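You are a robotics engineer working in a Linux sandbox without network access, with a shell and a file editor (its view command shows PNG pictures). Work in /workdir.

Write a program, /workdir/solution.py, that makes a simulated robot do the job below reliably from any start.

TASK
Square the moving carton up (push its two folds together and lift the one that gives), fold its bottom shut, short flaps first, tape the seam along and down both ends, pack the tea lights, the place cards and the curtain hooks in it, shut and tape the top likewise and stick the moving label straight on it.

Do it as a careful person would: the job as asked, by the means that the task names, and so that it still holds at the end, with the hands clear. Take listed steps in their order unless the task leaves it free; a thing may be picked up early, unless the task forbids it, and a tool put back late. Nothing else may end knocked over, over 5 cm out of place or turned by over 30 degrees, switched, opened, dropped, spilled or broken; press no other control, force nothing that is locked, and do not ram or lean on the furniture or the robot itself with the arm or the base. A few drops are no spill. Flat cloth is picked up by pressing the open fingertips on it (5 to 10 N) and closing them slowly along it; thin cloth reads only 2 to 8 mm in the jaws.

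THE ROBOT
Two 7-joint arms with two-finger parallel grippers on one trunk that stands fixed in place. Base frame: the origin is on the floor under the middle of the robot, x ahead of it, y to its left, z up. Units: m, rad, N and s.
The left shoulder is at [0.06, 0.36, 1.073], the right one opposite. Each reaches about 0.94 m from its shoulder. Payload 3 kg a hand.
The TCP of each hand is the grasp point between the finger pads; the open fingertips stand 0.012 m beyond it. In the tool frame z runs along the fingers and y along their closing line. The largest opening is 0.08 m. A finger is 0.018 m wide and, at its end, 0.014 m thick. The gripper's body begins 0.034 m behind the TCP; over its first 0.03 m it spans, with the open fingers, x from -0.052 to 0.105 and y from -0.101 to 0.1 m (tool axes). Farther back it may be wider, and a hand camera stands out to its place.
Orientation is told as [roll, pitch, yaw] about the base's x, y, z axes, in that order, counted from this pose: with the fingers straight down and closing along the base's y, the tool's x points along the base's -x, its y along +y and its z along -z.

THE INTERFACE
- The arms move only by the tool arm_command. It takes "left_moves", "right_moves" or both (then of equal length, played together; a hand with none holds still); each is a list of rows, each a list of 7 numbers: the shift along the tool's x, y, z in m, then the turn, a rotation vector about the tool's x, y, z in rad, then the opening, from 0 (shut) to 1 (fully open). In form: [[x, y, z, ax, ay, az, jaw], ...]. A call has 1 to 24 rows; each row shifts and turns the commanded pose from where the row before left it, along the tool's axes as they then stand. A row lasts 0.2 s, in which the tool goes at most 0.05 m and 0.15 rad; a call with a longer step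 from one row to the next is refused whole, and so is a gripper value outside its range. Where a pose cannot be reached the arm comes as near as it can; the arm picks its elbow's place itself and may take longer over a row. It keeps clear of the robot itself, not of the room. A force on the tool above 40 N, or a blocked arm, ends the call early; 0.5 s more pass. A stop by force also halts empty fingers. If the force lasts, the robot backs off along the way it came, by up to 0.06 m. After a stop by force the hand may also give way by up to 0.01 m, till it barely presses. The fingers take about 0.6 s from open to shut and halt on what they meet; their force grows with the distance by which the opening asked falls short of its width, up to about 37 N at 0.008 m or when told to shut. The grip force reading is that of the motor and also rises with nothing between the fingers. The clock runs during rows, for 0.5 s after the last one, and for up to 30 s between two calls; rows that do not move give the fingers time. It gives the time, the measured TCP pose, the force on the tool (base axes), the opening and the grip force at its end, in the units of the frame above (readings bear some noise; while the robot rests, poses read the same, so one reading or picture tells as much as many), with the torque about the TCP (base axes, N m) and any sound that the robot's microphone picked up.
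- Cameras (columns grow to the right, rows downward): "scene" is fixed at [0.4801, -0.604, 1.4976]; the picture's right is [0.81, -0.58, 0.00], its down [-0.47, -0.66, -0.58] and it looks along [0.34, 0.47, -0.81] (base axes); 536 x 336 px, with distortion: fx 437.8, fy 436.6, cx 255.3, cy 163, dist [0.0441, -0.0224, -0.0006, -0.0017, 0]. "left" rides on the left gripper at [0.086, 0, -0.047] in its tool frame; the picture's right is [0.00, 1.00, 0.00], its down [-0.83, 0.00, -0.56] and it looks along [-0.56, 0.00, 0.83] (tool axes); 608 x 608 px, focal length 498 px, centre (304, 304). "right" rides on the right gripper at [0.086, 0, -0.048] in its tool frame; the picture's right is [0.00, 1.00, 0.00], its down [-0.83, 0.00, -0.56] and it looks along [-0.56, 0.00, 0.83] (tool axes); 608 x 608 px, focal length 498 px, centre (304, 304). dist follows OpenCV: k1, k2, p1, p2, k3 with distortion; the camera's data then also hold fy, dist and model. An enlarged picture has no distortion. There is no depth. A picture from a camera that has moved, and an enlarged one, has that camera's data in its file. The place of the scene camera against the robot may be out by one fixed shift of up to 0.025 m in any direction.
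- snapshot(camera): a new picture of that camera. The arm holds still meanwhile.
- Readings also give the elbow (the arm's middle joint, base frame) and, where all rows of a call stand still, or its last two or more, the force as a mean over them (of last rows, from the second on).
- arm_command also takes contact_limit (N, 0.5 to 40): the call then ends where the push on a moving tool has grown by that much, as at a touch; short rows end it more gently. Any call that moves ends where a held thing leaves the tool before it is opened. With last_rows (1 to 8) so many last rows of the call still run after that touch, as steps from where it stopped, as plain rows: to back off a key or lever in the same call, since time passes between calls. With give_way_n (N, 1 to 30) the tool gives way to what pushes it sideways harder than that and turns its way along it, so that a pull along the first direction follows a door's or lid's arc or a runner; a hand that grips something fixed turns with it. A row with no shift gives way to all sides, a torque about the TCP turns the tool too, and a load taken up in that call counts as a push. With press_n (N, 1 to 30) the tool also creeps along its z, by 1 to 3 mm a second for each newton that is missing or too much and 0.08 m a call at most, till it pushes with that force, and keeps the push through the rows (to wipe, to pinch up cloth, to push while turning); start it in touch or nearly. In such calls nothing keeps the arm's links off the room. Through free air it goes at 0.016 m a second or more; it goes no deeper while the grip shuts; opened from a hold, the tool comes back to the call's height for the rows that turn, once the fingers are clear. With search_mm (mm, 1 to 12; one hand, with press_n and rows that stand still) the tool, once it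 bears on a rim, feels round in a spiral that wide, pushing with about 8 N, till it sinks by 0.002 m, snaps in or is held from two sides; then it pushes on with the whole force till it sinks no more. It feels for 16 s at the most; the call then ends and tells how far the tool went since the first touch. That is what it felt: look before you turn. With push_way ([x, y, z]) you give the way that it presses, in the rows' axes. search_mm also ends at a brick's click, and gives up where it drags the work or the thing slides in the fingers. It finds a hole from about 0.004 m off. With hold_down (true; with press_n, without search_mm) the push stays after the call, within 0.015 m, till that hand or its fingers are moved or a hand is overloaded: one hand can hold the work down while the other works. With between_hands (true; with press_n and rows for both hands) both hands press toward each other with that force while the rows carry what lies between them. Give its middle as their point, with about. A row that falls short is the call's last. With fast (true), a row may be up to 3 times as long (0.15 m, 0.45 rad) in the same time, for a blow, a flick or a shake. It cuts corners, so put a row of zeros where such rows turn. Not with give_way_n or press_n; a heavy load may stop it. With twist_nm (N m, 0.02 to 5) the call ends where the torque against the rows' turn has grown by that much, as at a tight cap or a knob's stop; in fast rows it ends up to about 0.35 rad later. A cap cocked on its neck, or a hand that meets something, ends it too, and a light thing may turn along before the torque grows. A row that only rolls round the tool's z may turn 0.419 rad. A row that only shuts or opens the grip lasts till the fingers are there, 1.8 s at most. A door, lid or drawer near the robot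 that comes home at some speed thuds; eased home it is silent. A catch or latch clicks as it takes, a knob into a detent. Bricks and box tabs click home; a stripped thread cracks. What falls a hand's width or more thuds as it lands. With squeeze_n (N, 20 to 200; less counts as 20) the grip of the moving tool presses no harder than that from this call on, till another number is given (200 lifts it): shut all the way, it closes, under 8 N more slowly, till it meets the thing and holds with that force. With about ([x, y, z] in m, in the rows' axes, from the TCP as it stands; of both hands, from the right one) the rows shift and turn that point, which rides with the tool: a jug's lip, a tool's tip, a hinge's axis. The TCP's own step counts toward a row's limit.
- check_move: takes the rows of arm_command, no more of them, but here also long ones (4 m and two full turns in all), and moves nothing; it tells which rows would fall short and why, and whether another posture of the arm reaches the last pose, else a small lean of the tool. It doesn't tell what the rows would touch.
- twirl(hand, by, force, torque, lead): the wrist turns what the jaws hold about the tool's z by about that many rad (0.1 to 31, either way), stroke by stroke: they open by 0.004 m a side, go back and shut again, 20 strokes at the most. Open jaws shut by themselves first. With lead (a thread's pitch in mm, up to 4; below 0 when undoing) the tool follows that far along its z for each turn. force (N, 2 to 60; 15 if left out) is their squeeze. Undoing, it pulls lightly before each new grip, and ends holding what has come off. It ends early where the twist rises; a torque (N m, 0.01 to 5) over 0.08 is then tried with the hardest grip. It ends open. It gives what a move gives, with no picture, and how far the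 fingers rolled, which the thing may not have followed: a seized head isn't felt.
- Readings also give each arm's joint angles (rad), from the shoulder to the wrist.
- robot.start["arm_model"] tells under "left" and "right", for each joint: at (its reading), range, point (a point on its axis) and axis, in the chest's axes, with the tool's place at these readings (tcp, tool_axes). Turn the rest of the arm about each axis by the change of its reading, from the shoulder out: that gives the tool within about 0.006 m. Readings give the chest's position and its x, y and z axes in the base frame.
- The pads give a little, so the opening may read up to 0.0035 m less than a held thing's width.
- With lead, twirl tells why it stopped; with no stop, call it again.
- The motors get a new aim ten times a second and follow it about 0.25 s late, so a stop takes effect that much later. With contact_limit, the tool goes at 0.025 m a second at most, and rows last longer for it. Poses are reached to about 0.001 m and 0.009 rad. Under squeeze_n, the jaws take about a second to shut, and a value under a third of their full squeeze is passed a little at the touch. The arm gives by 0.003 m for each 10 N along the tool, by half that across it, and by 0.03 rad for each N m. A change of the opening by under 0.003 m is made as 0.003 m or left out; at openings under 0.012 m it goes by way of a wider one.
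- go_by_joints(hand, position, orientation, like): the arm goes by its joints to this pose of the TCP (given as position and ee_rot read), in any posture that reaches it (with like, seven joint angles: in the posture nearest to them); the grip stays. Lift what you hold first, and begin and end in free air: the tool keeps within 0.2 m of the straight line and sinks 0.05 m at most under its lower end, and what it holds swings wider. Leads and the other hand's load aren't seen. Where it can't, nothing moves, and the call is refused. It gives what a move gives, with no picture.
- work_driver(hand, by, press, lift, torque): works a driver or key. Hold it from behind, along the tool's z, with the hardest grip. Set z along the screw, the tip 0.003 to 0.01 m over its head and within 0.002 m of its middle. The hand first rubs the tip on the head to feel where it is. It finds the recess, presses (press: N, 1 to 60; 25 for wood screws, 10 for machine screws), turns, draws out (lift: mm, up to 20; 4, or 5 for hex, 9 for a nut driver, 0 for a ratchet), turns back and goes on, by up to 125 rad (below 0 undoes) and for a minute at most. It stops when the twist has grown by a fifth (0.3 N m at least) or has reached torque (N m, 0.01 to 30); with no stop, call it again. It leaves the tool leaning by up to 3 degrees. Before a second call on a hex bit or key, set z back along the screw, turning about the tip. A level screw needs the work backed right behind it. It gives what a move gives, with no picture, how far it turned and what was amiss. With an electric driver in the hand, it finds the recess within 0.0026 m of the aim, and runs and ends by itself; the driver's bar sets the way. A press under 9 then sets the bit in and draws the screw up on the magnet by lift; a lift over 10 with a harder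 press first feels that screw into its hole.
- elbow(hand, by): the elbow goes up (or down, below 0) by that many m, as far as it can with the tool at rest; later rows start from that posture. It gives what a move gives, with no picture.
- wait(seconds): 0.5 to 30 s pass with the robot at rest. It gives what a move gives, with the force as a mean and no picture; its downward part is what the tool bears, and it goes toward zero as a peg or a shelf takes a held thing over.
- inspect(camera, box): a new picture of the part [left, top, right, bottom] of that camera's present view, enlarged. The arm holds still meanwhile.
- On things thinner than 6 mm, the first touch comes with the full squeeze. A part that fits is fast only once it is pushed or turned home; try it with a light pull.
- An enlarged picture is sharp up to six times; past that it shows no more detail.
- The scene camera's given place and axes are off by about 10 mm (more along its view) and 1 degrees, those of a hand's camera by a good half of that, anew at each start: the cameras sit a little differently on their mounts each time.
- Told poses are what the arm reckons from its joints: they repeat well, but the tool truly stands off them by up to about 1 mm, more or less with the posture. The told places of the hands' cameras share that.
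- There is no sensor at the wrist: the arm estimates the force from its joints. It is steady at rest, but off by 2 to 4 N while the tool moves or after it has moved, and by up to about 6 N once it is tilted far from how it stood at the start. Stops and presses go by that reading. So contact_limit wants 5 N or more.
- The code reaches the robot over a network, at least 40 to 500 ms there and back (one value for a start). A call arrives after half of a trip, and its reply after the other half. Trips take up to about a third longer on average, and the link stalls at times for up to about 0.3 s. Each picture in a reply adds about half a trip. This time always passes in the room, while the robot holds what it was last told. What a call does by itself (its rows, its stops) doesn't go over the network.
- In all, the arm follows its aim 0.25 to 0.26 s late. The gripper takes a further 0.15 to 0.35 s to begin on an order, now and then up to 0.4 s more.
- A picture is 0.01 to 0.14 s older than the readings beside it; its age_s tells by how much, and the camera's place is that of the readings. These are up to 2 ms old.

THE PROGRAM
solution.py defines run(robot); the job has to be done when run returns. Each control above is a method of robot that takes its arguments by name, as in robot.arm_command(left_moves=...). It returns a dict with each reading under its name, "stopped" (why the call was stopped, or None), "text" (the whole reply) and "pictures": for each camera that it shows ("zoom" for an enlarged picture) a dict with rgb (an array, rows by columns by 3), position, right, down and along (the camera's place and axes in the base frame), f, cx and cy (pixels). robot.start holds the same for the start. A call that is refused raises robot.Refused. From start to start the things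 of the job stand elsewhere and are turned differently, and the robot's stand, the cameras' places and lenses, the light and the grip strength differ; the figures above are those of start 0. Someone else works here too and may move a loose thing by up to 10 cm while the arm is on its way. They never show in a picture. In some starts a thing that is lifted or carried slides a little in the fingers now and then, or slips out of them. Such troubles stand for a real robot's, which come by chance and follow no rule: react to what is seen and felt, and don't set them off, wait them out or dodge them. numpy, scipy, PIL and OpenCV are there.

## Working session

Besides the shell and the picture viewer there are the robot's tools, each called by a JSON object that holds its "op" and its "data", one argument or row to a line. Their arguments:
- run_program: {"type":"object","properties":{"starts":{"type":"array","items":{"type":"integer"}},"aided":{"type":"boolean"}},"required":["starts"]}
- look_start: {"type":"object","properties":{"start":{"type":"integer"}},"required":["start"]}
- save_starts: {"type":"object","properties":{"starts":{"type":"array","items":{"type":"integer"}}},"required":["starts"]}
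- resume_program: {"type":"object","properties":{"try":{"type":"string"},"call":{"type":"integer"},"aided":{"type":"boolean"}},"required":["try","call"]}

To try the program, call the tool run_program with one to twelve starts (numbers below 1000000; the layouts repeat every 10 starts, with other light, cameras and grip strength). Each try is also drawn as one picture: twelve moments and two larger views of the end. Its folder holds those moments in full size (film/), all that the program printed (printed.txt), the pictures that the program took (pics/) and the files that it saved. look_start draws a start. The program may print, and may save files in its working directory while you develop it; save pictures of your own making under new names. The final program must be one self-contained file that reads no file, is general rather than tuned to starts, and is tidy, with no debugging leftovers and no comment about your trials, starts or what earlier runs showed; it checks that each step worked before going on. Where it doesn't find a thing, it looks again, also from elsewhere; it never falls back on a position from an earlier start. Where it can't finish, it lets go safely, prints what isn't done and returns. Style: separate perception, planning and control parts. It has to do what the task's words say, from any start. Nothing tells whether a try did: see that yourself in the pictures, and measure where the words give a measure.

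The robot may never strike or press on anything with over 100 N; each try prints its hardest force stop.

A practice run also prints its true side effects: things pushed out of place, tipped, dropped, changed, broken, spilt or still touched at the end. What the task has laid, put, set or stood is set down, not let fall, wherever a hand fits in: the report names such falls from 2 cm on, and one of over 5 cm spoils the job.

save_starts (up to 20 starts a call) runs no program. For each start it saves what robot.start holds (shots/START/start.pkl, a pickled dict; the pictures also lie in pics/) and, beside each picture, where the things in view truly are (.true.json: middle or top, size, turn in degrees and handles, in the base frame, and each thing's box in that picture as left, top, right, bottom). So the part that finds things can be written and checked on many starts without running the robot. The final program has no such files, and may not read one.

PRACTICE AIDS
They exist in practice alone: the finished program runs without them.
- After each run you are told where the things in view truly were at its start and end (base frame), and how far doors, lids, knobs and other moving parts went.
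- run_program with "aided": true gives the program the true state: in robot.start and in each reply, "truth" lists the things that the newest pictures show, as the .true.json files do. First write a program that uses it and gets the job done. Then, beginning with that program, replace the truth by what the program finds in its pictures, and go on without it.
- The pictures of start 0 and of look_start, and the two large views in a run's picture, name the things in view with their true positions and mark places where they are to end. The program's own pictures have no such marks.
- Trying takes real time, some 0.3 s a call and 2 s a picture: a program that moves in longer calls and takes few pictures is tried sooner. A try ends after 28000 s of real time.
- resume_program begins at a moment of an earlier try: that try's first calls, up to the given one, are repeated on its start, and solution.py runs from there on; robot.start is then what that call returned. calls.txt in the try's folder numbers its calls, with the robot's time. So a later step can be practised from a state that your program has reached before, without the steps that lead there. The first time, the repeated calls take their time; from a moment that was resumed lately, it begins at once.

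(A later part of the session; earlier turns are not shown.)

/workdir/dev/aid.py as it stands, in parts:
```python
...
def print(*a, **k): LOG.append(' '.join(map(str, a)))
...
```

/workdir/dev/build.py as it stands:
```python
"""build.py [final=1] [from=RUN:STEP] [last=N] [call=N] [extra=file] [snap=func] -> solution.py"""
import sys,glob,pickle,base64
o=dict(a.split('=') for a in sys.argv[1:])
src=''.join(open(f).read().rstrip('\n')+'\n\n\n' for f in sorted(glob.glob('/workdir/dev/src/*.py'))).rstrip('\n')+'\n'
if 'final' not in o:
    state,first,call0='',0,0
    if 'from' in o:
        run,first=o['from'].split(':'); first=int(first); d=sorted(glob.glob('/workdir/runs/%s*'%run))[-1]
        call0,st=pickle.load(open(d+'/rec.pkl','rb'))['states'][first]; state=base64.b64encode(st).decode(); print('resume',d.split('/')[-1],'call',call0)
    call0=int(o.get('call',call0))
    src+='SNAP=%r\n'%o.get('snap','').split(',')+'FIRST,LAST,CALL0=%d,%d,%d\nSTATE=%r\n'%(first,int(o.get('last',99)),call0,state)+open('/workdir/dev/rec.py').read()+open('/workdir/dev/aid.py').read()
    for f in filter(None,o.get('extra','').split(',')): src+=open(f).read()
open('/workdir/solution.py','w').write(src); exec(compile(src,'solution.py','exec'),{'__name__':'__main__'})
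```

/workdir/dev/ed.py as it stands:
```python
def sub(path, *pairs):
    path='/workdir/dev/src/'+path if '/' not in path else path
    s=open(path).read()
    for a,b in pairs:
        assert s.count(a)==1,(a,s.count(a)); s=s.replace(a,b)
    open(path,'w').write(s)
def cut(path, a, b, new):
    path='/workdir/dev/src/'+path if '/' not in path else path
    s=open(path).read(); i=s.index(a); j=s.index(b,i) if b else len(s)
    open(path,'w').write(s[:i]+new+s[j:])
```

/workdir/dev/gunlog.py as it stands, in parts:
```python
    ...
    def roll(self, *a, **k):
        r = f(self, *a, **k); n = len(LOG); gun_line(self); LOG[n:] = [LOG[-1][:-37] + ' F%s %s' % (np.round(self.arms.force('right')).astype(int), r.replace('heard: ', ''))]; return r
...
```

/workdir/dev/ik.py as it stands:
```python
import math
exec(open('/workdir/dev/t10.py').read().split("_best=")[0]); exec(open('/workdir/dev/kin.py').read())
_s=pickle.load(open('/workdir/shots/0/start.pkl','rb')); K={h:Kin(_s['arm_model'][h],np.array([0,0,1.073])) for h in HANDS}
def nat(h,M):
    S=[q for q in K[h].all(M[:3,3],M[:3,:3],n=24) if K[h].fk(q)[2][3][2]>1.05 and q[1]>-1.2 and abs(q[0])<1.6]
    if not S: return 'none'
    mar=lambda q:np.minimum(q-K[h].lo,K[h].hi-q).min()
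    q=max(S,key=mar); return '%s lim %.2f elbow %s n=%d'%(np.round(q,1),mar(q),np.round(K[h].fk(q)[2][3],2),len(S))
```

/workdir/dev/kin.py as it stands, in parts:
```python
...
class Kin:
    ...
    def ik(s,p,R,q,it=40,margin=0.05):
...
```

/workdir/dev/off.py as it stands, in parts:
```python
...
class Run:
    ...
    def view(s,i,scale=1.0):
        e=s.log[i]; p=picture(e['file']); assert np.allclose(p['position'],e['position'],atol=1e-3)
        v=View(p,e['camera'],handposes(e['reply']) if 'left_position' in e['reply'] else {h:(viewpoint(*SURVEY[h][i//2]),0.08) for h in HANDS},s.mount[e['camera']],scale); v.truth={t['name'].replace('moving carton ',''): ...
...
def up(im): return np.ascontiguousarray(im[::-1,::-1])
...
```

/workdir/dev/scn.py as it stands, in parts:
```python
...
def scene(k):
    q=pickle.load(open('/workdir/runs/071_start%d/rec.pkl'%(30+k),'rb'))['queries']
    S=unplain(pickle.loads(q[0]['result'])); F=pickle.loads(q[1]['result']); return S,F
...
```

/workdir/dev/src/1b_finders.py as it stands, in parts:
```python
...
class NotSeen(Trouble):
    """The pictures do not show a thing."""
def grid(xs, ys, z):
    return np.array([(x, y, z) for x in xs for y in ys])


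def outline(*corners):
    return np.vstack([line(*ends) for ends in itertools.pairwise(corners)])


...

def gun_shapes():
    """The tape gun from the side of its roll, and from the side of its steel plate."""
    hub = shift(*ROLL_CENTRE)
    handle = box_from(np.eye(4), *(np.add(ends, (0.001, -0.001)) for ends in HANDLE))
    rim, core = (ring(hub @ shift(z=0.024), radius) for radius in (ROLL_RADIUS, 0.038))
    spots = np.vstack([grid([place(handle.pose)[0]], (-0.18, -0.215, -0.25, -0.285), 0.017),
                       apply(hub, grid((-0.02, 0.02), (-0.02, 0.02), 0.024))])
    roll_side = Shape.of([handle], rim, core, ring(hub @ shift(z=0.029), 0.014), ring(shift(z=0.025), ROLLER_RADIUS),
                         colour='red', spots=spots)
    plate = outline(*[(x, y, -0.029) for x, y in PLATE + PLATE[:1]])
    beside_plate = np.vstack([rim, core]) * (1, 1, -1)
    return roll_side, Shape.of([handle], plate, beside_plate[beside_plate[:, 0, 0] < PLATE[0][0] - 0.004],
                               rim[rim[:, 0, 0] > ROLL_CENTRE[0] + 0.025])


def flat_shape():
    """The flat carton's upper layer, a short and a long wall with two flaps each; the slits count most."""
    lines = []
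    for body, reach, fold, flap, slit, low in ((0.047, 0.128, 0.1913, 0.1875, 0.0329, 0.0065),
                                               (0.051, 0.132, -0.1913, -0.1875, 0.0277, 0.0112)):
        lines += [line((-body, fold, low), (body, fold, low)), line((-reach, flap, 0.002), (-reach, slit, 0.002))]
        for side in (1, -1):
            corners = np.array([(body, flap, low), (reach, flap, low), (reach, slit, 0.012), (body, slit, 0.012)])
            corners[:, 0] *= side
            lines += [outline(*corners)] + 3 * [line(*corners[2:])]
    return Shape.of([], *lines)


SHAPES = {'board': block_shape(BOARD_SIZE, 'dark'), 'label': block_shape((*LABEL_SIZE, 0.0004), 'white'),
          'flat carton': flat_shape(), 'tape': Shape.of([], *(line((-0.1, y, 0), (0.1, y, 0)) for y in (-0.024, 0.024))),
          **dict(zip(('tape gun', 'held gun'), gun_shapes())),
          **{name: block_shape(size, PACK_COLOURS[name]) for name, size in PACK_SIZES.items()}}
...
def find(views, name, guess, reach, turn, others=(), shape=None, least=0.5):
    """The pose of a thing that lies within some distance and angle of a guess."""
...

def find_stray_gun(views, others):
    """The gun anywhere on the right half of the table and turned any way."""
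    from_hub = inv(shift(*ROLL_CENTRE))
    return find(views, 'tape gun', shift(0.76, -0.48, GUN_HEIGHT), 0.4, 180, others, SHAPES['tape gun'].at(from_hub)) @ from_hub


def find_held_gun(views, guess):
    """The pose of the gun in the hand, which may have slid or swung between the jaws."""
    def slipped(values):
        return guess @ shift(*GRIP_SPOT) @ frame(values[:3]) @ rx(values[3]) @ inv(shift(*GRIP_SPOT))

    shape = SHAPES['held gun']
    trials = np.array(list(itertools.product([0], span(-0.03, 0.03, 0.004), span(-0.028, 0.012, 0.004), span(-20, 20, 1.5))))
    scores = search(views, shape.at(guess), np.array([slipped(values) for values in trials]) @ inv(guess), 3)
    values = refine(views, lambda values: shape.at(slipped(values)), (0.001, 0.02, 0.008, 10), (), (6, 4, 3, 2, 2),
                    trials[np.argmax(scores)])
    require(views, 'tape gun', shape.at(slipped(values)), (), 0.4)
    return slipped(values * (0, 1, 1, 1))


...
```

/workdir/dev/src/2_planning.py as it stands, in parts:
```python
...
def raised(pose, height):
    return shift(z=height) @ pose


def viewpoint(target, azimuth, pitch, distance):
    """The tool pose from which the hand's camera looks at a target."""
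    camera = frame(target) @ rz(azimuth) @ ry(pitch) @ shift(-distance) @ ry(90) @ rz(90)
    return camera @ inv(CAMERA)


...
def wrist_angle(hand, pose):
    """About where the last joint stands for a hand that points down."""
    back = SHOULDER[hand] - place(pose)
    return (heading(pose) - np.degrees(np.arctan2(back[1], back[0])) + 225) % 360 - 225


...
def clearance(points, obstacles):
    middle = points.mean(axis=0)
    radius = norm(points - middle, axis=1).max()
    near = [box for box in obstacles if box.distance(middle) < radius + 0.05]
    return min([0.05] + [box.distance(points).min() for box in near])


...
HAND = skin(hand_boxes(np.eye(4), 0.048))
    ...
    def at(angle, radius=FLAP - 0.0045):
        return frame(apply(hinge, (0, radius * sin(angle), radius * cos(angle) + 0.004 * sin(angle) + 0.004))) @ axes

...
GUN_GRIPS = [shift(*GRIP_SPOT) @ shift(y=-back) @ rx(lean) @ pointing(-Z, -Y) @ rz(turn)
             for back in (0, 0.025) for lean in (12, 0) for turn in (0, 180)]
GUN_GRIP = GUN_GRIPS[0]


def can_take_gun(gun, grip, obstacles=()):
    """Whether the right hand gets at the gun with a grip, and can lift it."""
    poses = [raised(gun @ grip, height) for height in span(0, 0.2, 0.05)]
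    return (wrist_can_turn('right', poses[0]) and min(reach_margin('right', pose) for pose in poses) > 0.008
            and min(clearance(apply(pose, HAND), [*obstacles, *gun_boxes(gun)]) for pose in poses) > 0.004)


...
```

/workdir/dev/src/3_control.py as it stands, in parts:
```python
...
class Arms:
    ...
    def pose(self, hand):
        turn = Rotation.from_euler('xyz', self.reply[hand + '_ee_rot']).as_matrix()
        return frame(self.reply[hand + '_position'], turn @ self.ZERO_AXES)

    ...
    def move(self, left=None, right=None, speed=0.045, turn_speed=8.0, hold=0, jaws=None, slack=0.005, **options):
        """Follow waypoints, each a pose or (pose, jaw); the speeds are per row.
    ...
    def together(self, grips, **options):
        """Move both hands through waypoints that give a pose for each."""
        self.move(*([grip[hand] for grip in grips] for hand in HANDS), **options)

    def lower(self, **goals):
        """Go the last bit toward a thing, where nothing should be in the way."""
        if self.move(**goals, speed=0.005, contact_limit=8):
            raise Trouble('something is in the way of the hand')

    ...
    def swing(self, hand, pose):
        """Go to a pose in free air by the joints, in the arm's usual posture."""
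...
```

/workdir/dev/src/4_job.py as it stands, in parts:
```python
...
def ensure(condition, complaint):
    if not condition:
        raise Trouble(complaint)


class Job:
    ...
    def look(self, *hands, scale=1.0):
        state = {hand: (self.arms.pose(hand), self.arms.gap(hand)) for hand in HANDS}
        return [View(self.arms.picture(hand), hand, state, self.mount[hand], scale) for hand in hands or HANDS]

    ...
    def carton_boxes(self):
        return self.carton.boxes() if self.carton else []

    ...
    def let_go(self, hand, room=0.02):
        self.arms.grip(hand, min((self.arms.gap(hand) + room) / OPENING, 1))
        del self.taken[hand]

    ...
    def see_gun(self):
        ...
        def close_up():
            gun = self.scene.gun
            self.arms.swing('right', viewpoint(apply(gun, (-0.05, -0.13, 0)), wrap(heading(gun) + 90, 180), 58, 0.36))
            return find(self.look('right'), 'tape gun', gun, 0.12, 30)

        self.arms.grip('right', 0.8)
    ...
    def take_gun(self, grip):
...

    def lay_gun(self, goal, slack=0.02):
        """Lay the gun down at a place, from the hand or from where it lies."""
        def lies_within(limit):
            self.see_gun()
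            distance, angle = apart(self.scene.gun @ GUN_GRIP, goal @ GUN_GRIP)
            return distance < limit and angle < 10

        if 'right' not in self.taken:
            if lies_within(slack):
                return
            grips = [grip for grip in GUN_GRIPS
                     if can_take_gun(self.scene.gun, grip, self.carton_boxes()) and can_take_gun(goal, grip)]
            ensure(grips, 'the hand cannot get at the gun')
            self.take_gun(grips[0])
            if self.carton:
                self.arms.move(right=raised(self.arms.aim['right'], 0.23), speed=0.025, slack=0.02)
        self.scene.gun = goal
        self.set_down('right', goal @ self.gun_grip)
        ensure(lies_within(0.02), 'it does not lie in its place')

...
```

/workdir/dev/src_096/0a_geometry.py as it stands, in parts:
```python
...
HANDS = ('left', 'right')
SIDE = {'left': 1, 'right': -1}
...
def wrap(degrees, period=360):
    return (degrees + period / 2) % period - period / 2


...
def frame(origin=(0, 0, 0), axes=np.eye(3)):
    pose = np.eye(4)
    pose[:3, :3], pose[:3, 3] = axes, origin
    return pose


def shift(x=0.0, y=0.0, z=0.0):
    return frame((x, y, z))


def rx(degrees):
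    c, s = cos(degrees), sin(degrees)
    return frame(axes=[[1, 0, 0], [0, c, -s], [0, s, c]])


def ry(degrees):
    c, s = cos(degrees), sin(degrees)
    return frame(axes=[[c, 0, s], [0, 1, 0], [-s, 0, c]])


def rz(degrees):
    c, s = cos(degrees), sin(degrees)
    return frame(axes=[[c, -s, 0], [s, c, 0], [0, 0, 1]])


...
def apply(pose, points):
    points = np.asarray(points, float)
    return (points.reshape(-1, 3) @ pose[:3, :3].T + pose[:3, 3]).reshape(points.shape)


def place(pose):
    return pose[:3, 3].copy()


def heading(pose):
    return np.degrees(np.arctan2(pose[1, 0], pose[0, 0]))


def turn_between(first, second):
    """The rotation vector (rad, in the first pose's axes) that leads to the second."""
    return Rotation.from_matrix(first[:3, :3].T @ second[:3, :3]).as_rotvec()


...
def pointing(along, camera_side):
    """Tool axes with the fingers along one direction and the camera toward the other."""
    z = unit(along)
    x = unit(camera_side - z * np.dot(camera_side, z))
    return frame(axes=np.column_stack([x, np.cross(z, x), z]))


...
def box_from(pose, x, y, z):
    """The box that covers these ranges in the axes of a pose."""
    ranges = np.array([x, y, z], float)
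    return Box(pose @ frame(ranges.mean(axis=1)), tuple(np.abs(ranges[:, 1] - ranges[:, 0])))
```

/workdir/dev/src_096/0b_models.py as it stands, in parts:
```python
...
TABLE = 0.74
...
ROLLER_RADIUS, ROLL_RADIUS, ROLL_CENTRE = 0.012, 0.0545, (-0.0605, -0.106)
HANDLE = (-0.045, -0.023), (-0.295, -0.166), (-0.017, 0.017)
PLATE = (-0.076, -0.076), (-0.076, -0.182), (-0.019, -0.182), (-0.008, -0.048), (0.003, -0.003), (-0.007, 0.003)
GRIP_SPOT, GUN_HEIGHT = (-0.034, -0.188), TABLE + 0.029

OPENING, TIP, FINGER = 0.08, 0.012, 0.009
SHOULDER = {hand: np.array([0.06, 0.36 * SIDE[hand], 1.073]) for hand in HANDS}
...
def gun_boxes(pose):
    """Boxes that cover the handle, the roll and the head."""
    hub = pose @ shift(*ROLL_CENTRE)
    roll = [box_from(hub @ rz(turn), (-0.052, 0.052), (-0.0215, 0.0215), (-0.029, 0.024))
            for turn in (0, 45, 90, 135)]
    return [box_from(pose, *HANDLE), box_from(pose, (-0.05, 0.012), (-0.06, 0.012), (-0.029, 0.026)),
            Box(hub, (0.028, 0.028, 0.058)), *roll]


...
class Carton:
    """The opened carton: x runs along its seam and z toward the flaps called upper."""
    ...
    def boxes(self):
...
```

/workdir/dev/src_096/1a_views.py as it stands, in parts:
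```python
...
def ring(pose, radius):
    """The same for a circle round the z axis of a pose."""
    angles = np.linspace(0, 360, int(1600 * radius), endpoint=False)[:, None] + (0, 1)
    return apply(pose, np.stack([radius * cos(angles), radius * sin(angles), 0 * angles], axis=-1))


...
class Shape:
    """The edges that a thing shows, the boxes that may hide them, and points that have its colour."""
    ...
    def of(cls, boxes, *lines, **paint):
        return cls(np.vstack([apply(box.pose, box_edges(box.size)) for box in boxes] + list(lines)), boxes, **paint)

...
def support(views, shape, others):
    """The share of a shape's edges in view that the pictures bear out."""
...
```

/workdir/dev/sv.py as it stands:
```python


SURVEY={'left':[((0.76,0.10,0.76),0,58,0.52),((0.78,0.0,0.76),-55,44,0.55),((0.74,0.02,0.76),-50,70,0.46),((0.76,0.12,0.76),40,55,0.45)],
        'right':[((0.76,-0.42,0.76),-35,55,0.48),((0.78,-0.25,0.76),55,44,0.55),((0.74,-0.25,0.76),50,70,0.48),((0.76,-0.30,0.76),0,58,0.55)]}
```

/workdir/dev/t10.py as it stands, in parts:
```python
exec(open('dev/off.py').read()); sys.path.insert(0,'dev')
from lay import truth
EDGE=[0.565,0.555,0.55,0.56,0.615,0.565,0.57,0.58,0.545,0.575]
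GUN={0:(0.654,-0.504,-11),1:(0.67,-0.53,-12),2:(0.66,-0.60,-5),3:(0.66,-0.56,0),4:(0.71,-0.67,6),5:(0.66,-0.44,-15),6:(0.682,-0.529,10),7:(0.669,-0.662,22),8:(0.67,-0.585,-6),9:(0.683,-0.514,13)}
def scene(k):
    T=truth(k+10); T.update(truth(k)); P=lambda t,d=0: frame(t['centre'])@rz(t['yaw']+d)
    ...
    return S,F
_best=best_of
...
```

```bash
cd /workdir; cut -c1-200 runs/097_start82/log.txt; sed -n 143,152p runs/085_start78/calls.txt
```

```text
== 8 tape the bottom (call 133, 378 s)
  tape gun p0 r0.12 s0.81 moved (1 0 0.3) err (2 2 0.5)
   #139 take:1572  gap 0.0218 
  held gun p1 s0.76 [  0.   -6.8 -21.7] -0.2 true [  0.   -6.1 -23.6] -0.4
   !! #146 the gun has slid too far in the fingers ['check_gun_grip:1786', 'tape:1840'] [ 0.4 -0.   0.3  1.9  0.   0.9  0. ] [-0.3  0.7  0.3  1.1  1.2  1.5  1.3]
Could not tape the bottom: the gun has slid too far in the fingers
  carton p2,3 s0.59 (0.646 -0.243 0.871|-4) moved (-0 0 -0.1) c91 [86 86 51 47] err (1 0 0.3) c-0 [-2, -2, -1, -2] tilt 90
  tape gun p4 r0.12 s0.80 moved (2 -1 0.3) err (2 3 0.8)
   #167 take:1572  gap 0.0218 
  held gun p5 s0.77 [-0.  -3.6  0.9] 0.1 true [-0.  -2.3 -0.7] -0.1
  carton p6 s0.64 (0.646 -0.245 0.871|-4) moved (0 -2 -0.5) c92 [86 86 45 48] err (1 -2 -0.2) c-0 [-2, -2, -7, -1] tilt 90
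   #178 start_tape:1809  l F[2 1 9] e[ 0 -1  8] 
   #179 start_tape:1811  l F[2 0 9] e[ 0 -1  8] 
   #180 draw_gun:1800  l F[-3  1 10] e[-1 -1  7] r F[ 6  0 -4] e[ 2 -1  1] rip
   #181 draw_gun:1800  l F[-4  1 11] e[-2 -2  8] rip
   #182 draw_gun:1800  l F[-5  1 10] e[-2 -2  8] r F[ 6  0 -4] e[ 2 -1  1] rip
   #183 draw_gun:1800  l F[ 1 -1 11] e[ 0 -1  7] r F[ 2  1 11] e[1 0 8] rip
   #184 start_tape:1814  r F[ 2  1 12] e[0 0 8] 
  carton p7 s0.66 (0.647 -0.243 0.871|-4) moved (0 2 -0.2) c91 [90 90 90 90] err (2 -1 -0.3) c-1 [0, 0, 0, 0] tilt 90
   #187 finish_tape:1820  r F[-1  0 11] e[0 1 8] 
   #188 finish_tape:1821  l F[-3  1 20] e[-1 -1 13] r F[-1  0 11] e[0 0 7] 
   #189 draw_gun:1800  l F[-3  0 20] e[-1 -1 13] r F[2 0 9] e[0 0 7] rip
   #190 draw_gun:1800  l F[-3  0 20] e[-1 -1 13] r F[ 2  0 12] e[0 1 7] rip
   #192 draw_gun:1800  l F[-3  0 20] e[-1 -1 13] r F[1 0 8] e[0 1 6] rip
   #194 draw_gun:1800  l F[-2  0 19] e[ 0 -1 13] r LIM4 q[-0.4 -0.5 0.2 3.  1.6 1.5 -0.3] 
   #195 draw_gun:1800  l F[ 3  0 18] e[ 2  0 13] r F[-9  1 -1] e[-3  1  2] r LIM4 q[-0.4 -0.3 0.2 3.  1.6 1.5 -0.5] rip
   #196 draw_gun:1800  l F[ 2  0 18] e[ 2  0 13] r F[-8  0 -2] e[-3  2  1] r LIM4 q[-0.4 -0.3 0.2 3.  1.6 1.5 -0.6] 
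   #197 finish_tape:1825  l F[ 0  0 18] e[ 2  0 13] r LIM4 q[-0.4 -0.8 0.2 2.9 1.5 1.6 0.1] snap
  carton p8 s0.53 (0.648 -0.243 0.871|-5) moved (1 -0 -0.4) c92 [90 90 90 90] err (2 -1 -0.7) c+0 [0, 0, 0, 0] tilt 90
  tape p9 r0.01 s0.72 moved (1 1 0.8) 
== 9 lay the tape gun aside (call 204, 538 s)
  tape gun p10 r0.12 s0.81 moved (3 -0 0.1) err (2 2 0.6)
143 365.6 s arm_command
144 367.4 s arm_command
145 369.0 s arm_command
146 371.2 s arm_command
147 373.0 s arm_command
148 374.2 s arm_command
149 374.9 s arm_command
150 376.5 s arm_command
151 379.4 s go_by_joints
152 380.2 s go_by_joints
```

```bash
cd /workdir; export OMP_NUM_THREADS=1 OPENBLAS_NUM_THREADS=1; cat > dev/t49.py <<'E'
exec(open('dev/ik.py').read())
exec(open('dev/off.py').read())
def hanging(spot,az,spin): return frame(spot)@rz(az+spin)@rx(-90)@shift(0.034,0.28)
END_GRIP=shift(-0.034,-0.28)@pointing(Y,-Z)
FLIP=shift(-0.034,-0.208)@pointing(Z,Y)
BACK=shift(-0.034,-0.188)@pointing(-Z,-Y)
for spot in ((0.42,-0.15,1.13),(0.45,-0.1,1.2),(0.45,-0.05,1.16)):
  for az in (0,15,30,-20):
    a,b=hanging(spot,az,0),hanging(spot,az,180)
    print(spot,az,'z',np.round(a[:3,2],2),'y',np.round(a[:3,1],2))
    for n,h,P in (('r1','right',a@FLIP),('l1','left',a@END_GRIP),('l2','left',b@END_GRIP),('r2','right',b@BACK)):
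        print('  ',n,nat(h,P))
E
timeout 550 python3 dev/t49.py
```

```text
(0.42, -0.15, 1.13) 0 z [0. 1. 0.] y [ 0.  0. -1.]
   r1 [ 0.1 -0.2 -0.   2.7  1.6  1.6 -2.5] lim 0.32 elbow [ 0.08 -0.36  1.4 ] n=7
   l1 [-0.1  0.6  1.4  1.6 -0.6  1.4 -3.4] lim 0.27 elbow [0.26 0.3  1.32] n=12
   l2 [ 0.1  0.3  1.   1.6 -0.3  1.3 -0.4] lim 1.39 elbow [0.2  0.28 1.36] n=17
   r2 [ 0.1 -0.1 -0.   2.7  1.6  1.6  0.6] lim 0.32 elbow [ 0.1  -0.36  1.4 ] n=16
(0.42, -0.15, 1.13) 15 z [-0.26  0.97  0.  ] y [-0.  0. -1.]
   r1 [-0.  -0.   0.   2.5  1.4  1.7 -2.5] lim 0.49 elbow [ 0.13 -0.36  1.39] n=8
   l1 [-0.1  0.6  1.4  1.6 -0.6  1.4 -3.1] lim 0.51 elbow [0.26 0.3  1.33] n=6
   l2 [ 0.2  0.3  0.9  1.6 -0.2  1.3 -0.2] lim 1.39 elbow [0.19 0.27 1.36] n=18
   r2 [ 0.9  0.  -0.9  2.5  1.4  1.7  0.6] lim 0.50 elbow [ 0.15 -0.35  1.39] n=14
(0.42, -0.15, 1.13) 30 z [-0.5   0.87  0.  ] y [-0.  0. -1.]
   r1 [ 1.1  0.2 -1.1  2.3  1.2  2.  -2.6] lim 0.69 elbow [ 0.18 -0.3   1.37] n=7
   l1 [-0.1  0.5  1.3  1.6 -0.5  1.4 -2.9] lim 0.75 elbow [0.25 0.3  1.33] n=7
   l2 [ 0.1  0.3  1.   1.6 -0.3  1.3  0.1] lim 1.39 elbow [0.2  0.27 1.36] n=18
   r2 [ 0.9  0.2 -0.9  2.3  1.2  2.   0.5] lim 0.69 elbow [ 0.19 -0.31  1.37] n=14
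(0.42, -0.15, 1.13) -20 z [0.34 0.94 0.  ] y [ 0.  0. -1.]
   r1 [ 1.  -0.6 -0.8  2.9  1.9  0.9 -2.7] lim 0.15 elbow [ 0.04 -0.49  1.37] n=8
   l1 [-1.1 -0.5  1.8  1.6  0.5  1.4  1.8] lim 0.24 elbow [0.05 0.16 1.33] n=8
   l2 [ 0.1  0.3  1.   1.6 -0.3  1.3 -0.8] lim 1.39 elbow [0.2  0.28 1.36] n=15
   r2 [ 1.3 -0.8 -1.2  2.9  1.8  0.7  0.3] lim 0.18 elbow [ 0.08 -0.58  1.31] n=13
(0.45, -0.1, 1.2) 0 z [0. 1. 0.] y [ 0.  0. -1.]
   r1 [ 1.  -0.4 -0.8  2.6  1.6  1.2 -2.4] lim 0.44 elbow [ 0.08 -0.44  1.39] n=8
   l1 [-0.3  0.5  1.5  1.5 -0.5  1.5 -3.5] lim 0.12 elbow [0.24 0.32 1.35] n=15
   l2 [ 0.4  0.2  0.6  1.6 -0.1  1.4 -0.6] lim 1.46 elbow [0.15 0.28 1.37] n=18
   r2 [ 0.9 -0.3 -0.7  2.6  1.6  1.3  0.7] lim 0.43 elbow [ 0.09 -0.42  1.39] n=15
(0.45, -0.1, 1.2) 15 z [-0.26  0.97  0.  ] y [-0.  0. -1.]
   r1 [ 0.  -0.1  0.1  2.4  1.5  1.7 -2.3] lim 0.60 elbow [ 0.11 -0.35  1.4 ] n=7
   l1 [-0.3  0.5  1.4  1.5 -0.5  1.5 -3.3] lim 0.37 elbow [0.23 0.32 1.35] n=5
   l2 [ 1.3  0.1 -0.4  1.6  0.1  1.4 -0.5] lim 1.46 elbow [0.13 0.26 1.37] n=18
   r2 [-0.4 -0.1  0.5  2.4  1.5  1.7  0.8] lim 0.60 elbow [ 0.12 -0.34  1.39] n=15
(0.45, -0.1, 1.2) 30 z [-0.5   0.87  0.  ] y [-0.  0. -1.]
   r1 [ 1.1  0.1 -1.   2.2  1.3  1.9 -2.4] lim 0.80 elbow [ 0.16 -0.32  1.38] n=8
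   l1 [-0.3  0.5  1.4  1.6 -0.4  1.5 -3. ] lim 0.61 elbow [0.23 0.32 1.35] n=7
   l2 [ 1.   0.1 -0.2  1.6  0.   1.4 -0.2] lim 1.46 elbow [0.14 0.26 1.38] n=18
   r2 [ 1.4  0.4 -1.4  2.2  1.5  2.2  0.7] lim 0.80 elbow [ 0.16 -0.25  1.36] n=15
(0.45, -0.1, 1.2) -20 z [0.34 0.94 0.  ] y [ 0.  0. -1.]
   r1 [ 1.  -0.5 -0.6  2.7  2.   0.8 -2.6] lim 0.31 elbow [ 0.04 -0.48  1.38] n=6
   l1 [-1.1 -0.4  1.7  1.6  0.4  1.5  1.8] lim 0.27 elbow [0.07 0.19 1.35] n=19
   l2 [ 0.8  0.1  0.1  1.6 -0.   1.4 -1. ] lim 1.46 elbow [0.14 0.27 1.38] n=15
   r2 [ 1.4 -0.7 -1.   2.7  2.   0.6  0.4] lim 0.33 elbow [ 0.1  -0.55  1.33] n=13
(0.45, -0.05, 1.16) 0 z [0. 1. 0.] y [ 0.  0. -1.]
   r1 [ 1.1 -0.2 -0.7  2.6  1.7  1.3 -2.5] lim 0.47 elbow [ 0.11 -0.38  1.39] n=10
   l1 [-0.9 -0.6  1.4  1.8  0.6  1.5  1.9] lim 0.13 elbow [0.02 0.17 1.34] n=16
   l2 [-0.4  0.   1.2  1.8 -0.   1.3 -0.7] lim 1.21 elbow [0.12 0.3  1.39] n=18
   r2 [ 1.4 -0.2 -1.1  2.6  1.7  1.2  0.6] lim 0.47 elbow [ 0.13 -0.4   1.39] n=14
(0.45, -0.05, 1.16) 15 z [-0.26  0.97  0.  ] y [-0.  0. -1.]
   r1 [ 0.2  0.   0.1  2.4  1.6  1.6 -2.4] lim 0.62 elbow [ 0.14 -0.34  1.39] n=8
   l1 [-0.6  0.4  1.6  1.8 -0.4  1.4 -3.3] lim 0.30 elbow [0.21 0.36 1.37] n=16
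   l2 [-0.3  0.   1.1  1.8 -0.   1.3 -0.5] lim 1.21 elbow [0.12 0.3  1.39] n=18
   r2 [ 0.5  0.  -0.2  2.4  1.6  1.6  0.7] lim 0.62 elbow [ 0.15 -0.33  1.38] n=15
(0.45, -0.05, 1.16) 30 z [-0.5   0.87  0.  ] y [-0.  0. -1.]
   r1 [ 1.   0.2 -0.8  2.2  1.4  1.9 -2.4] lim 0.81 elbow [ 0.18 -0.29  1.37] n=8
   l1 [-0.6  0.4  1.6  1.8 -0.4  1.4 -3.1] lim 0.53 elbow [0.19 0.36 1.37] n=7
   l2 [-0.1  0.   0.9  1.8 -0.   1.3 -0.2] lim 1.21 elbow [0.12 0.3  1.39] n=18
   r2 [ 1.3  0.4 -1.2  2.2  1.6  2.1  0.7] lim 0.81 elbow [ 0.17 -0.22  1.34] n=15
(0.45, -0.05, 1.16) -20 z [0.34 0.94 0.  ] y [ 0.  0. -1.]
   r1 [ 1.  -0.3 -0.5  2.7  2.2  1.  -2.7] lim 0.35 elbow [ 0.08 -0.41  1.4 ] n=6
   l1 [-0.9 -0.4  1.5  1.8  0.4  1.4  1.7] lim 0.35 elbow [0.05 0.21 1.36] n=9
   l2 [-0.7  0.2  1.5  1.8 -0.2  1.3 -1. ] lim 1.21 elbow [0.15 0.33 1.38] n=15
   r2 [ 1.5 -0.4 -1.1  2.7  2.2  0.8  0.3] lim 0.36 elbow [ 0.13 -0.46  1.38] n=13
```

```bash
cd /workdir; export OMP_NUM_THREADS=1 OPENBLAS_NUM_THREADS=1; cp -r dev/src dev/src_097; cat > /tmp/e.py <<'E'
exec(open('dev/ed.py').read())
sub('0b_models.py',
("GRIP_SPOT, GUN_HEIGHT = (-0.034, -0.188), TABLE + 0.029\n",
 "GRIP_SPOT, GUN_HEIGHT = (-0.034, -0.188), TABLE + 0.029\nHUB = shift(*ROLL_CENTRE)\n"))
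sub('0b_models.py',("hub = pose @ shift(*ROLL_CENTRE)","hub = pose @ HUB"))
cut('1b_finders.py','def gun_shapes','def flat_shape','''def gun_shapes():
    """The tape gun from the side of its roll, and from the side of its steel plate."""
    handle = box_from(np.eye(4), *(np.add(ends, (0.001, -0.001)) for ends in HANDLE))
    rim, core = (ring(HUB @ shift(z=0.024), radius) for radius in (ROLL_RADIUS, 0.038))
    red = np.vstack([grid([GRIP_SPOT[0]], (-0.19, -0.22, -0.25, -0.285), 0.017),
                     apply(HUB, grid((-0.024, 0.02), (-0.02, 0.02), 0.024))])
    roll_side = Shape.of([handle], rim, core, ring(HUB @ shift(z=0.029), 0.014), ring(shift(z=0.025), ROLLER_RADIUS),
                         colour='red', spots=red)
    plate = outline(*[(x, y, -0.029) for x, y in PLATE + PLATE[:1]])
    beside_plate = np.vstack([rim, core]) * (1, 1, -1)
    return roll_side, Shape.of([handle], plate, beside_plate[beside_plate[:, 0, 0] < PLATE[0][0] - 0.004],
                               rim[rim[:, 0, 0] > ROLL_CENTRE[0] + 0.025], colour='red', spots=red[:6] * (1, 1, -1))


''')
sub('1b_finders.py',("('tape gun', 'held gun')","('tape gun', 'plate side')"),("shape = SHAPES['held gun']","shape = replace(SHAPES['plate side'], colour=None)"))
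cut('1b_finders.py','def find_stray_gun','def find_held_gun','''def find_gun(views, guess, reach, turn, others=()):
    shape = SHAPES['plate side' if upside_down(guess) else 'tape gun'].at(inv(HUB))
    hub = find(views, 'tape gun', guess @ HUB, reach, turn, others, shape)
    return hub @ inv(HUB), support(views, shape.at(hub), others)


def find_stray_gun(views, others):
    """The gun anywhere on the right half of the table, turned any way and with either side up."""
    found = []
    for lie in (np.eye(4), rx(4) @ ry(180)):
        with suppress(NotSeen):
            found.append(find_gun(views, shift(0.76, -0.48, GUN_HEIGHT) @ lie @ inv(HUB), 0.4, 180, others))
    if not found:
        raise NotSeen('the tape gun cannot be seen')
    return max(found, key=lambda entry: entry[1])[0]


''')
sub('0a_geometry.py',("def turn_between(","def upside_down(pose):\n    return pose[2, 2] < 0\n\n\ndef turn_between("))
sub('2_planning.py',
("GUN_GRIP = GUN_GRIPS[0]\n","""GUN_GRIP = GUN_GRIPS[0]

# To turn the gun over, the hands pass it between them as it hangs in front of the table.
PLATE_GRIP = shift(*GRIP_SPOT) @ shift(y=-0.02) @ pointing(Z, Y)
END_GRIP = shift(*GRIP_SPOT) @ shift(y=-0.09) @ pointing(Y, -Z)
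HANDOVER = shift(0.43, -0.1, 1.16) @ rz(25) @ pointing(-Z, -Y)
"""))
sub('4_job.py',
("""            gun = self.scene.gun
            self.arms.swing('right', viewpoint(apply(gun, (-0.05, -0.13, 0)), wrap(heading(gun) + 90, 180), 58, 0.36))
            return find(self.look('right'), 'tape gun', gun, 0.12, 30)
""","""            gun = self.scene.gun
            self.arms.swing('right', viewpoint(apply(gun, (-0.05, -0.13, 0)), wrap(heading(gun) + 90, 180), 58, 0.36))
            return find_gun(self.look('right'), gun, 0.12, 30)[0]
"""),
("""            grips = [grip for grip in GUN_GRIPS
                     if can_take_gun(self.scene.gun, grip, self.carton_boxes()) and can_take_gun(goal, grip)]
            ensure(grips, 'the hand cannot get at the gun')
            self.take_gun(grips[0])
            if self.carton:
                self.arms.move(right=raised(self.arms.aim['right'], 0.23), speed=0.025, slack=0.02)
""","""            self.fetch_gun(goal)
"""),
("""    def lay_gun(self""","""    def fetch_gun(self, goal):
        \"\"\"Take the gun however it lies, so that it can be laid down at a goal.\"\"\"
        gun = self.scene.gun
        grips = [PLATE_GRIP] if upside_down(gun) else [grip for grip in GUN_GRIPS if can_take_gun(goal, grip)]
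        grips = [grip for grip in grips if can_take_gun(gun, grip, self.carton_boxes())]
        ensure(grips, 'the hand cannot get at the gun')
        self.take_gun(grips[0])
        if self.carton:
            self.arms.move(right=raised(self.arms.aim['right'], 0.23), speed=0.025, slack=0.02)
        if upside_down(gun):
            self.turn_gun_over(goal)

    def turn_gun_over(self, goal):
        \"\"\"Pass the gun to the left hand, which turns it round, and take it back from the side of its roll.\"\"\"
        arms, aside, back = self.arms, shift(y=-0.38), shift(z=-0.12)
        give, take = HANDOVER @ inv(END_GRIP) @ PLATE_GRIP, HANDOVER @ rz(180) @ inv(END_GRIP) @ GUN_GRIPS[2]
        arms.move(right=frame(place(aside @ give), arms.aim['right'][:3, :3]), speed=0.03)
        arms.swing('right', aside @ give)
        arms.swing('left', raised(HANDOVER, 0.08))
        arms.move(right=give, jaws={'left': 0.8}, speed=0.03)
        arms.lower(left=HANDOVER)
        self.take('left', 'tape gun', 0.019, 0.025)
        self.let_go('right', 0.04)
        arms.move(right=give @ back)
        arms.move(left=[HANDOVER @ rz(-turn) for turn in (60, 120, 180)], right=[give @ back @ rz(turn) for turn in (60, 120, 180)])
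        arms.move(right=[take @ back, take @ shift(z=-0.04)])
        arms.lower(right=take)
        self.take('right', 'tape gun', 0.019, 0.025)
        self.gun_grip = GUN_GRIPS[2]
        self.taken['right'] = goal @ self.gun_grip
        self.let_go('left')
        arms.move(left=raised(arms.aim['left'], 0.08))
        arms.move(right=aside @ take, speed=0.03)
        arms.swing('right', raised(self.taken['right'], 0.26))

    def lay_gun(self"""))
E
python3 /tmp/e.py; python3 dev/lint.py | grep -v 'top\|unused local'; cat > dev/t47.py <<'E'
exec(open('dev/scn.py').read())
G=HANDOVER@inv(END_GRIP); print(G); print(G@PLATE_GRIP); print(HANDOVER@rz(180)@inv(END_GRIP)@GUN_GRIPS[2])
R=Run('085_start78'); v=[R.view(i) for i in (41,42)]
t=time.time()
try: g=find_stray_gun(v,[]); print(g, apply(g,(-0.034,-0.2366,0)),time.time()-t)
except NotSeen as e: print(e,time.time()-t)
g=frame((0.584,-0.441,0.767))@rz(-60)@rx(4)@ry(180)@shift(0.0512,0.1431); print(apply(g,(-0.034,-0.2366,0)))
C=Carton(shift(0.648,-0.223,0.871)@rz(-2),87,(86,86,54,50))
print(wrist_angle('right',g@PLATE_GRIP),clearance(apply(g@PLATE_GRIP,HAND),C.boxes()),clearance(apply(g@PLATE_GRIP,HAND),gun_boxes(g)))
E
python3 dev/t47.py
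```

```text
unused ['run']
long lines 7 of 2072
[[ 0.906  0.    -0.423  0.461]
 [ 0.423  0.     0.906 -0.086]
 [ 0.    -1.     0.     0.882]
 [ 0.     0.     0.     1.   ]]
[[ 0.    -0.906 -0.423  0.43 ]
 [ 0.    -0.423  0.906 -0.1  ]
 [-1.     0.     0.     1.09 ]
 [ 0.     0.     0.     1.   ]]
[[ 0.     0.906 -0.423  0.43 ]
 [ 0.     0.423  0.906 -0.1  ]
 [ 1.     0.     0.     1.07 ]
 [ 0.     0.     0.     1.   ]]
[[-0.497  0.866  0.061  0.679]
 [ 0.868  0.496  0.035 -0.325]
 [-0.     0.07  -0.998  0.776]
 [ 0.     0.     0.     1.   ]] [ 0.491 -0.472  0.76 ] 1.2010300159454346
[ 0.495 -0.473  0.76 ]
-137.89963062983742 0.05 0.012999999999999911
```

```bash
cd /workdir; python3 - <<'E'
exec(open('dev/ed.py').read())
sub('4_job.py',("""        arms.move(left=[HANDOVER @ rz(-turn) for turn in (60, 120, 180)], right=[give @ back @ rz(turn) for turn in (60, 120, 180)])
""","""        arms.together([{'left': HANDOVER @ rz(turn), 'right': give @ back @ rz(turn)} for turn in (-60, -120, -180)])
"""))
E
python3 dev/build.py from=085_start78:8 call=146 last=10
```

```text
resume 085_start78 call 138
```

{"op": "resume_program", "data": {
  "try": "085_start78",
  "call": 146,
  "aided": true
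}}

```text
start 78: the program ran to its end; ended at 633 s after 155 calls; force stops 0; side effects: none; picture: runs/098_start78/film.png
truly, at the start (base frame, m): moving carton middle [0.71, -0.219, 0.742], turned -95.0 degrees; tea lights middle [0.635, 0.021, 0.77], turned -7.0 degrees; moving carton inside top [0.666, -0.215, 0.823], turned -95.0 degrees; place cards middle [0.614, 0.14, 0.764], turned -93.0 degrees; curtain hooks middle [0.699, 0.136, 0.766], turned -84.0 degrees; moving label middle [0.83, 0.088, 0.824], turned -89.0 degrees; moving carton front bottom flap middle [0.619, -0.211, 0.742], turned to 0.0 degrees (shut 90.0, open 0.0); moving carton left bottom flap middle [0.626, -0.181, 0.748], turned to 0.0 degrees (shut 90.0, open 0.0); moving carton back bottom flap middle [0.606, -0.37, 0.751], turned to 0.0 degrees (shut 90.0, open 0.0); moving carton left wall middle [0.713, -0.188, 0.748], turned to 2.0 degrees (shut 90.0, open 0.0); moving carton back wall middle [0.697, -0.378, 0.751], turned to 178.0 degrees (shut 90.0, open 0.0); moving carton left top flap middle [0.8, -0.196, 0.748], turned to 0.0 degrees (shut 90.0, open 0.0); moving carton front top flap middle [0.801, -0.226, 0.742], turned to 0.0 degrees (shut 90.0, open 0.0); moving carton back top flap middle [0.788, -0.386, 0.751], turned to 0.0 degrees (shut 90.0, open 0.0); black felt board middle [0.749, 0.097, 0.744], turned -89.0 degrees; label feeder middle [0.856, 0.088, 0.786], turned -89.0 degrees
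truly, at the end (base frame, m): moving carton middle [0.652, -0.132, 0.871], turned 180.0 degrees; tea lights middle [0.635, 0.021, 0.77], turned -7.0 degrees; place cards middle [0.614, 0.14, 0.764], turned -93.0 degrees; curtain hooks middle [0.699, 0.136, 0.766], turned -84.0 degrees; moving label middle [0.83, 0.088, 0.824], turned -89.0 degrees; red tape gun middle [0.583, -0.43, 0.767], turned 33.0 degrees; moving carton back wall middle [0.646, -0.295, 0.871], turned to 92.2 degrees (shut 90.0, open 0.0); moving carton back bottom flap middle [0.646, -0.264, 0.948], turned to 49.7 degrees (shut 90.0, open 0.0); moving carton right bottom flap middle [0.578, -0.215, 0.919], turned to 88.7 degrees (shut 90.0, open 0.0); moving carton right wall middle [0.537, -0.213, 0.871], turned to 87.8 degrees (shut 90.0, open 0.0); moving carton right top flap middle [0.537, -0.213, 0.784], turned to -0.0 degrees (shut 90.0, open 0.0); moving carton left bottom flap middle [0.72, -0.212, 0.919], turned to 88.8 degrees (shut 90.0, open 0.0); moving carton front bottom flap middle [0.652, -0.164, 0.947], turned to 52.5 degrees (shut 90.0, open 0.0); moving carton left wall middle [0.761, -0.214, 0.871], turned to 87.8 degrees (shut 90.0, open 0.0); moving carton left top flap middle [0.761, -0.214, 0.784], turned to 0.0 degrees (shut 90.0, open 0.0); moving carton front top flap middle [0.652, -0.133, 0.78], turned to 1.1 degrees (shut 90.0, open 0.0)
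truly, parts that move: moving carton front bottom flap turns from 90 (shut) to 0 (open) degrees: 0 at the start, -1 to 90 on the way, 52.5 at the end; moving carton left bottom flap turns from 90 (shut) to 0 (open) degrees: 0 at the start, 0 to 98.4 on the way, 88.8 at the end; moving carton back bottom flap turns from 90 (shut) to 0 (open) degrees: 0 at the start, -5.4 to 85.6 on the way, 49.7 at the end; moving carton left wall turns from 90 (shut) to 0 (open) degrees: 2 at the start, 2 to 135 on the way, 87.8 at the end; moving carton back wall turns from 90 (shut) to 0 (open) degrees: 178 at the start, 45 to 178 on the way, 92.2 at the end; moving carton left top flap turns from 90 (shut) to 0 (open) degrees: 0 at the start, 0 to 0 on the way, 0 at the end; moving carton front top flap turns from 90 (shut) to 0 (open) degrees: 0 at the start, -0.8 to 1.7 on the way, 1.1 at the end; moving carton back top flap turns from 90 (shut) to 0 (open) degrees: 0 at the start, -0.1 to 5 on the way, 0.9 at the end
solution.py:1785: UserWarning: Gimbal lock detected. Setting third angle to zero since it is not possible to uniquely determine all angles.
  self.turn_gun_over(goal)
FAILED | Could not tape the bottom: the tape gun cannot be seen | Could not tape the bottom: the robot refused: it found no way there; nothing moved | Could not tape the bottom: the robot refused: it found no way there; nothing moved | Could not tape the bottom: the robot refused: it found no way there; nothing moved | Could not tape the bottom: the robot refused: it found no way there; nothing moved
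```

```bash
cd /workdir; cut -c1-200 runs/098_start78/log.txt | head -50
```

```text
== 8 tape the bottom (call 146, 371 s)
  tape gun p0 r0.12 s0.04 NOTSEEN err (87 -221 -33.7)
  tape gun p1,2,3 r0.40 s0.41 NOTSEEN err (44 -97 60.0)
  tape gun p1,2,3 r0.40 s0.59 moved (-142 50 -59.4) err (-98 -47 0.6)
  tape gun p4 r0.12 s0.49 NOTSEEN err (-98 -47 0.6)
Could not tape the bottom: the tape gun cannot be seen
  carton p5,6 s0.59 (0.649 -0.223 0.871|-2) moved (1 -0 0.0) c87 [86 86 54 48] err (-0 -1 0.4) c-0 [-2, -2, 0, -1] tilt 90
  tape gun p7 r0.12 s0.51 moved (1 -1 0.6) err (-98 -48 1.2)
  tape gun p8 r0.12 s0.58 moved (0 1 -0.9) err (-97 -47 0.3)
   #177 take:1592  gap 0.0220 
   !! #180 the robot refused: it found no way there; nothing moved ['_order:1306', 'swing:1411', 'turn_gun_over:1792'] [ 0.5 -0.   0.2  1.8  0.   1.2 -0.3] [-1.3 -0.8  0.8  2.5  0.7  1.3  1.8]
Could not tape the bottom: the robot refused: it found no way there; nothing moved
  carton p9,10 s0.61 (0.648 -0.223 0.871|-2) moved (-1 0 -0.0) c87 [86 86 54 48] err (-1 -0 0.4) c-1 [-2, -2, 1, -1] tilt 90
  tape gun p11 r0.12 s0.53 moved (0 3 1.4) err (-98 -46 1.7)
  tape gun p12 r0.12 s0.59 moved (-0 0 -0.9) err (-98 -45 0.7)
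   #202 take:1592  gap 0.0220 
   #204 fetch_gun:1783  r F[ 3  0 -6] e[-1  1 -1] 
   !! #205 the robot refused: it found no way there; nothing moved ['_order:1306', 'swing:1411', 'turn_gun_over:1792'] [ 0.5 -0.   0.2  1.8  0.   1.2 -0.3] [-1.3 -0.8  0.8  2.5  0.6  1.3  1.8]
Could not tape the bottom: the robot refused: it found no way there; nothing moved
   #211 set_down:1604  TOUCH 
  carton p13,14 s0.62 (0.648 -0.223 0.871|-2) moved (-0 -0 0.0) c87 [86 86 54 48] err (-1 -0 0.4) c-1 [-2, -2, 1, -1] tilt 90
  tape gun p15 r0.12 s0.49 NOTSEEN err (-97 -51 -0.3)
  tape gun p16,17,18 r0.40 s0.47 NOTSEEN err (45 -104 59.0)
  tape gun p16,17,18 r0.40 s0.61 moved (-142 55 -58.6) err (-97 -49 0.4)
  tape gun p19 r0.12 s0.52 moved (0 0 0.7) err (-97 -49 1.1)
  tape gun p20 r0.12 s0.58 moved (-0 -0 -0.8) err (-97 -49 0.3)
   #235 take:1592  gap 0.0220 
   !! #238 the robot refused: it found no way there; nothing moved ['_order:1306', 'swing:1411', 'turn_gun_over:1792'] [ 0.5 -0.   0.2  1.8  0.   1.2 -0.3] [-1.3 -0.8  0.8  2.5  0.6  1.3  1.8]
Could not tape the bottom: the robot refused: it found no way there; nothing moved
  carton p21,22 s0.61 (0.648 -0.221 0.871|-1) moved (0 2 0.3) c87 [86 86 54 50] err (-0 1 0.7) c-1 [-2, -2, 0, 0] tilt 90
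  tape gun p23 r0.12 s0.56 moved (-1 3 0.6) err (-98 -47 0.9)
  tape gun p24 r0.12 s0.51 moved (1 0 0.7) err (-97 -47 1.5)
   #260 take:1592  gap 0.0220 
   !! #263 the robot refused: it found no way there; nothing moved ['_order:1306', 'swing:1411', 'turn_gun_over:1792'] [ 0.5 -0.   0.2  1.8  0.   1.2 -0.3] [-1.3 -0.8  0.8  2.5  0.6  1.3  1.7]
Could not tape the bottom: the robot refused: it found no way there; nothing moved
  carton p25,26 s0.61 (0.648 -0.218 0.871|-1) moved (-0 4 0.6) c87 [86 86 54 48] err (-1 0 0.3) c-1 [-2, -2, 1, -1] tilt 90
  tape gun p27 r0.12 s0.54 moved (-1 2 0.8) err (-95 -52 0.3)
  tape gun p28 r0.12 s0.50 moved (1 -0 0.6) err (-94 -53 0.9)
   #285 take:1592  gap 0.0220 
   !! #288 the robot refused: it found no way there; nothing moved ['_order:1306', 'swing:1411', 'turn_gun_over:1792'] [ 0.5 -0.   0.2  1.8  0.   1.2 -0.3] [-1.3 -0.8  0.8  2.5  0.6  1.3  1.7]
Could not tape the bottom: the robot refused: it found no way there; nothing moved
   #294 set_down:1604  TOUCH 
```

```bash
cd /workdir; export OMP_NUM_THREADS=1 OPENBLAS_NUM_THREADS=1; cat > dev/t47.py <<'E'
exec(open('dev/ik.py').read())
exec(open('dev/off.py').read())
for h in HANDS:
    m=_s['arm_model'][h]
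    js=m['joints'] if isinstance(m,dict) and 'joints' in m else m
    print(h,[(np.round(j['range'],2).tolist(),np.round(j['axis'],1).tolist()) for j in js][-3:])
for h in HANDS:
  for hd in (180,135,90,45,0,-45,-90,-135):
    P=shift(0.6,0.36*SIDE[h],0.85)@rz(hd)@pointing(-Z,X)
    print(h,hd,round(wrist_angle(h,P)),nat(h,P))
E
timeout 550 python3 dev/t47.py
```

```text
Traceback (most recent call last):
  File "/workdir/dev/t47.py", line 6, in <module>
    print(h,[(np.round(j['range'],2).tolist(),np.round(j['axis'],1).tolist()) for j in js][-3:])
                       ~^^^^^^^^^
TypeError: string indices must be integers, not 'str'
```

```bash
cd /workdir; export OMP_NUM_THREADS=1 OPENBLAS_NUM_THREADS=1; cat > dev/t47.py <<'E'
exec(open('dev/ik.py').read())
exec(open('dev/off.py').read())
for h in HANDS: print(h,np.round(K[h].lo,2),np.round(K[h].hi,2))
for h in HANDS:
  for hd in (180,135,90,45,0,-45,-90,-135):
    P=shift(0.6,0.36*SIDE[h],0.85)@rz(hd)@pointing(-Z,X)
    print(h,hd,round(wrist_angle(h,P)),nat(h,P))
E
timeout 550 python3 dev/t47.py
```

```text
left [-2.86 -1.73 -2.86  0.1  -2.86 -0.58 -3.65] [2.86 1.73 2.86 3.04 2.86 3.12 2.08]
right [-2.86 -1.73 -2.86  0.1  -2.86 -0.58 -3.65] [2.86 1.73 2.86 3.04 2.86 3.12 2.08]
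left 180 0 [ 0.8  0.5 -0.7  2.2  0.5  0.6 -0.4] lim 0.80 elbow [0.24 0.26 1.33] n=17
left 135 -45 [-0.8  0.5  0.8  2.2 -0.6  0.7 -0.4] lim 0.81 elbow [0.24 0.47 1.32] n=19
left 90 -90 [-1.   0.6  1.   2.2 -0.8  0.8 -1. ] lim 0.84 elbow [0.24 0.52 1.3 ] n=17
left 45 -135 [-1.2  0.8  1.2  2.2 -1.1  0.9 -1.7] lim 0.86 elbow [0.23 0.57 1.26] n=11
left 0 -180 [-0.8  0.5  0.7  2.2 -0.5  0.6 -2.8] lim 0.80 elbow [0.24 0.45 1.33] n=9
left -45 -225 [-1.2  0.9  1.2  2.2 -1.1  0.9 -3.2] lim 0.41 elbow [0.23 0.57 1.26] n=21
left -90 90 [ 0.9  0.6 -0.9  2.2  0.7  0.7  1.1] lim 0.82 elbow [0.24 0.23 1.31] n=16
left -135 45 [ 0.8  0.5 -0.8  2.2  0.6  0.7  0.4] lim 0.81 elbow [0.24 0.25 1.32] n=17
right 180 0 [-0.7  0.4  0.7  2.2 -0.5  0.6  0.3] lim 0.80 elbow [ 0.24 -0.44  1.33] n=17
right 135 -45 [ 0.8  0.5 -0.8  2.2  0.6  0.6  0.4] lim 0.81 elbow [ 0.24 -0.26  1.33] n=18
right 90 -90 [ 0.9  0.6 -0.9  2.2  0.7  0.7  1.1] lim 0.82 elbow [ 0.24 -0.22  1.31] n=16
right 45 -135 [ 1.   0.7 -1.   2.2  0.8  0.8  1.8] lim 0.29 elbow [ 0.24 -0.2   1.3 ] n=21
right 0 -180 [-0.9  0.6  0.9  2.2 -0.7  0.7 -2.6] lim 0.82 elbow [ 0.24 -0.49  1.31] n=8
right -45 -225 [-1.   0.6  0.9  2.2 -0.8  0.7 -1.8] lim 0.83 elbow [ 0.24 -0.5   1.31] n=11
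right -90 90 [-0.9  0.5  0.8  2.2 -0.6  0.7 -1.1] lim 0.81 elbow [ 0.24 -0.47  1.32] n=16
right -135 45 [-0.8  0.5  0.8  2.2 -0.6  0.6 -0.4] lim 0.81 elbow [ 0.24 -0.46  1.33] n=19
```

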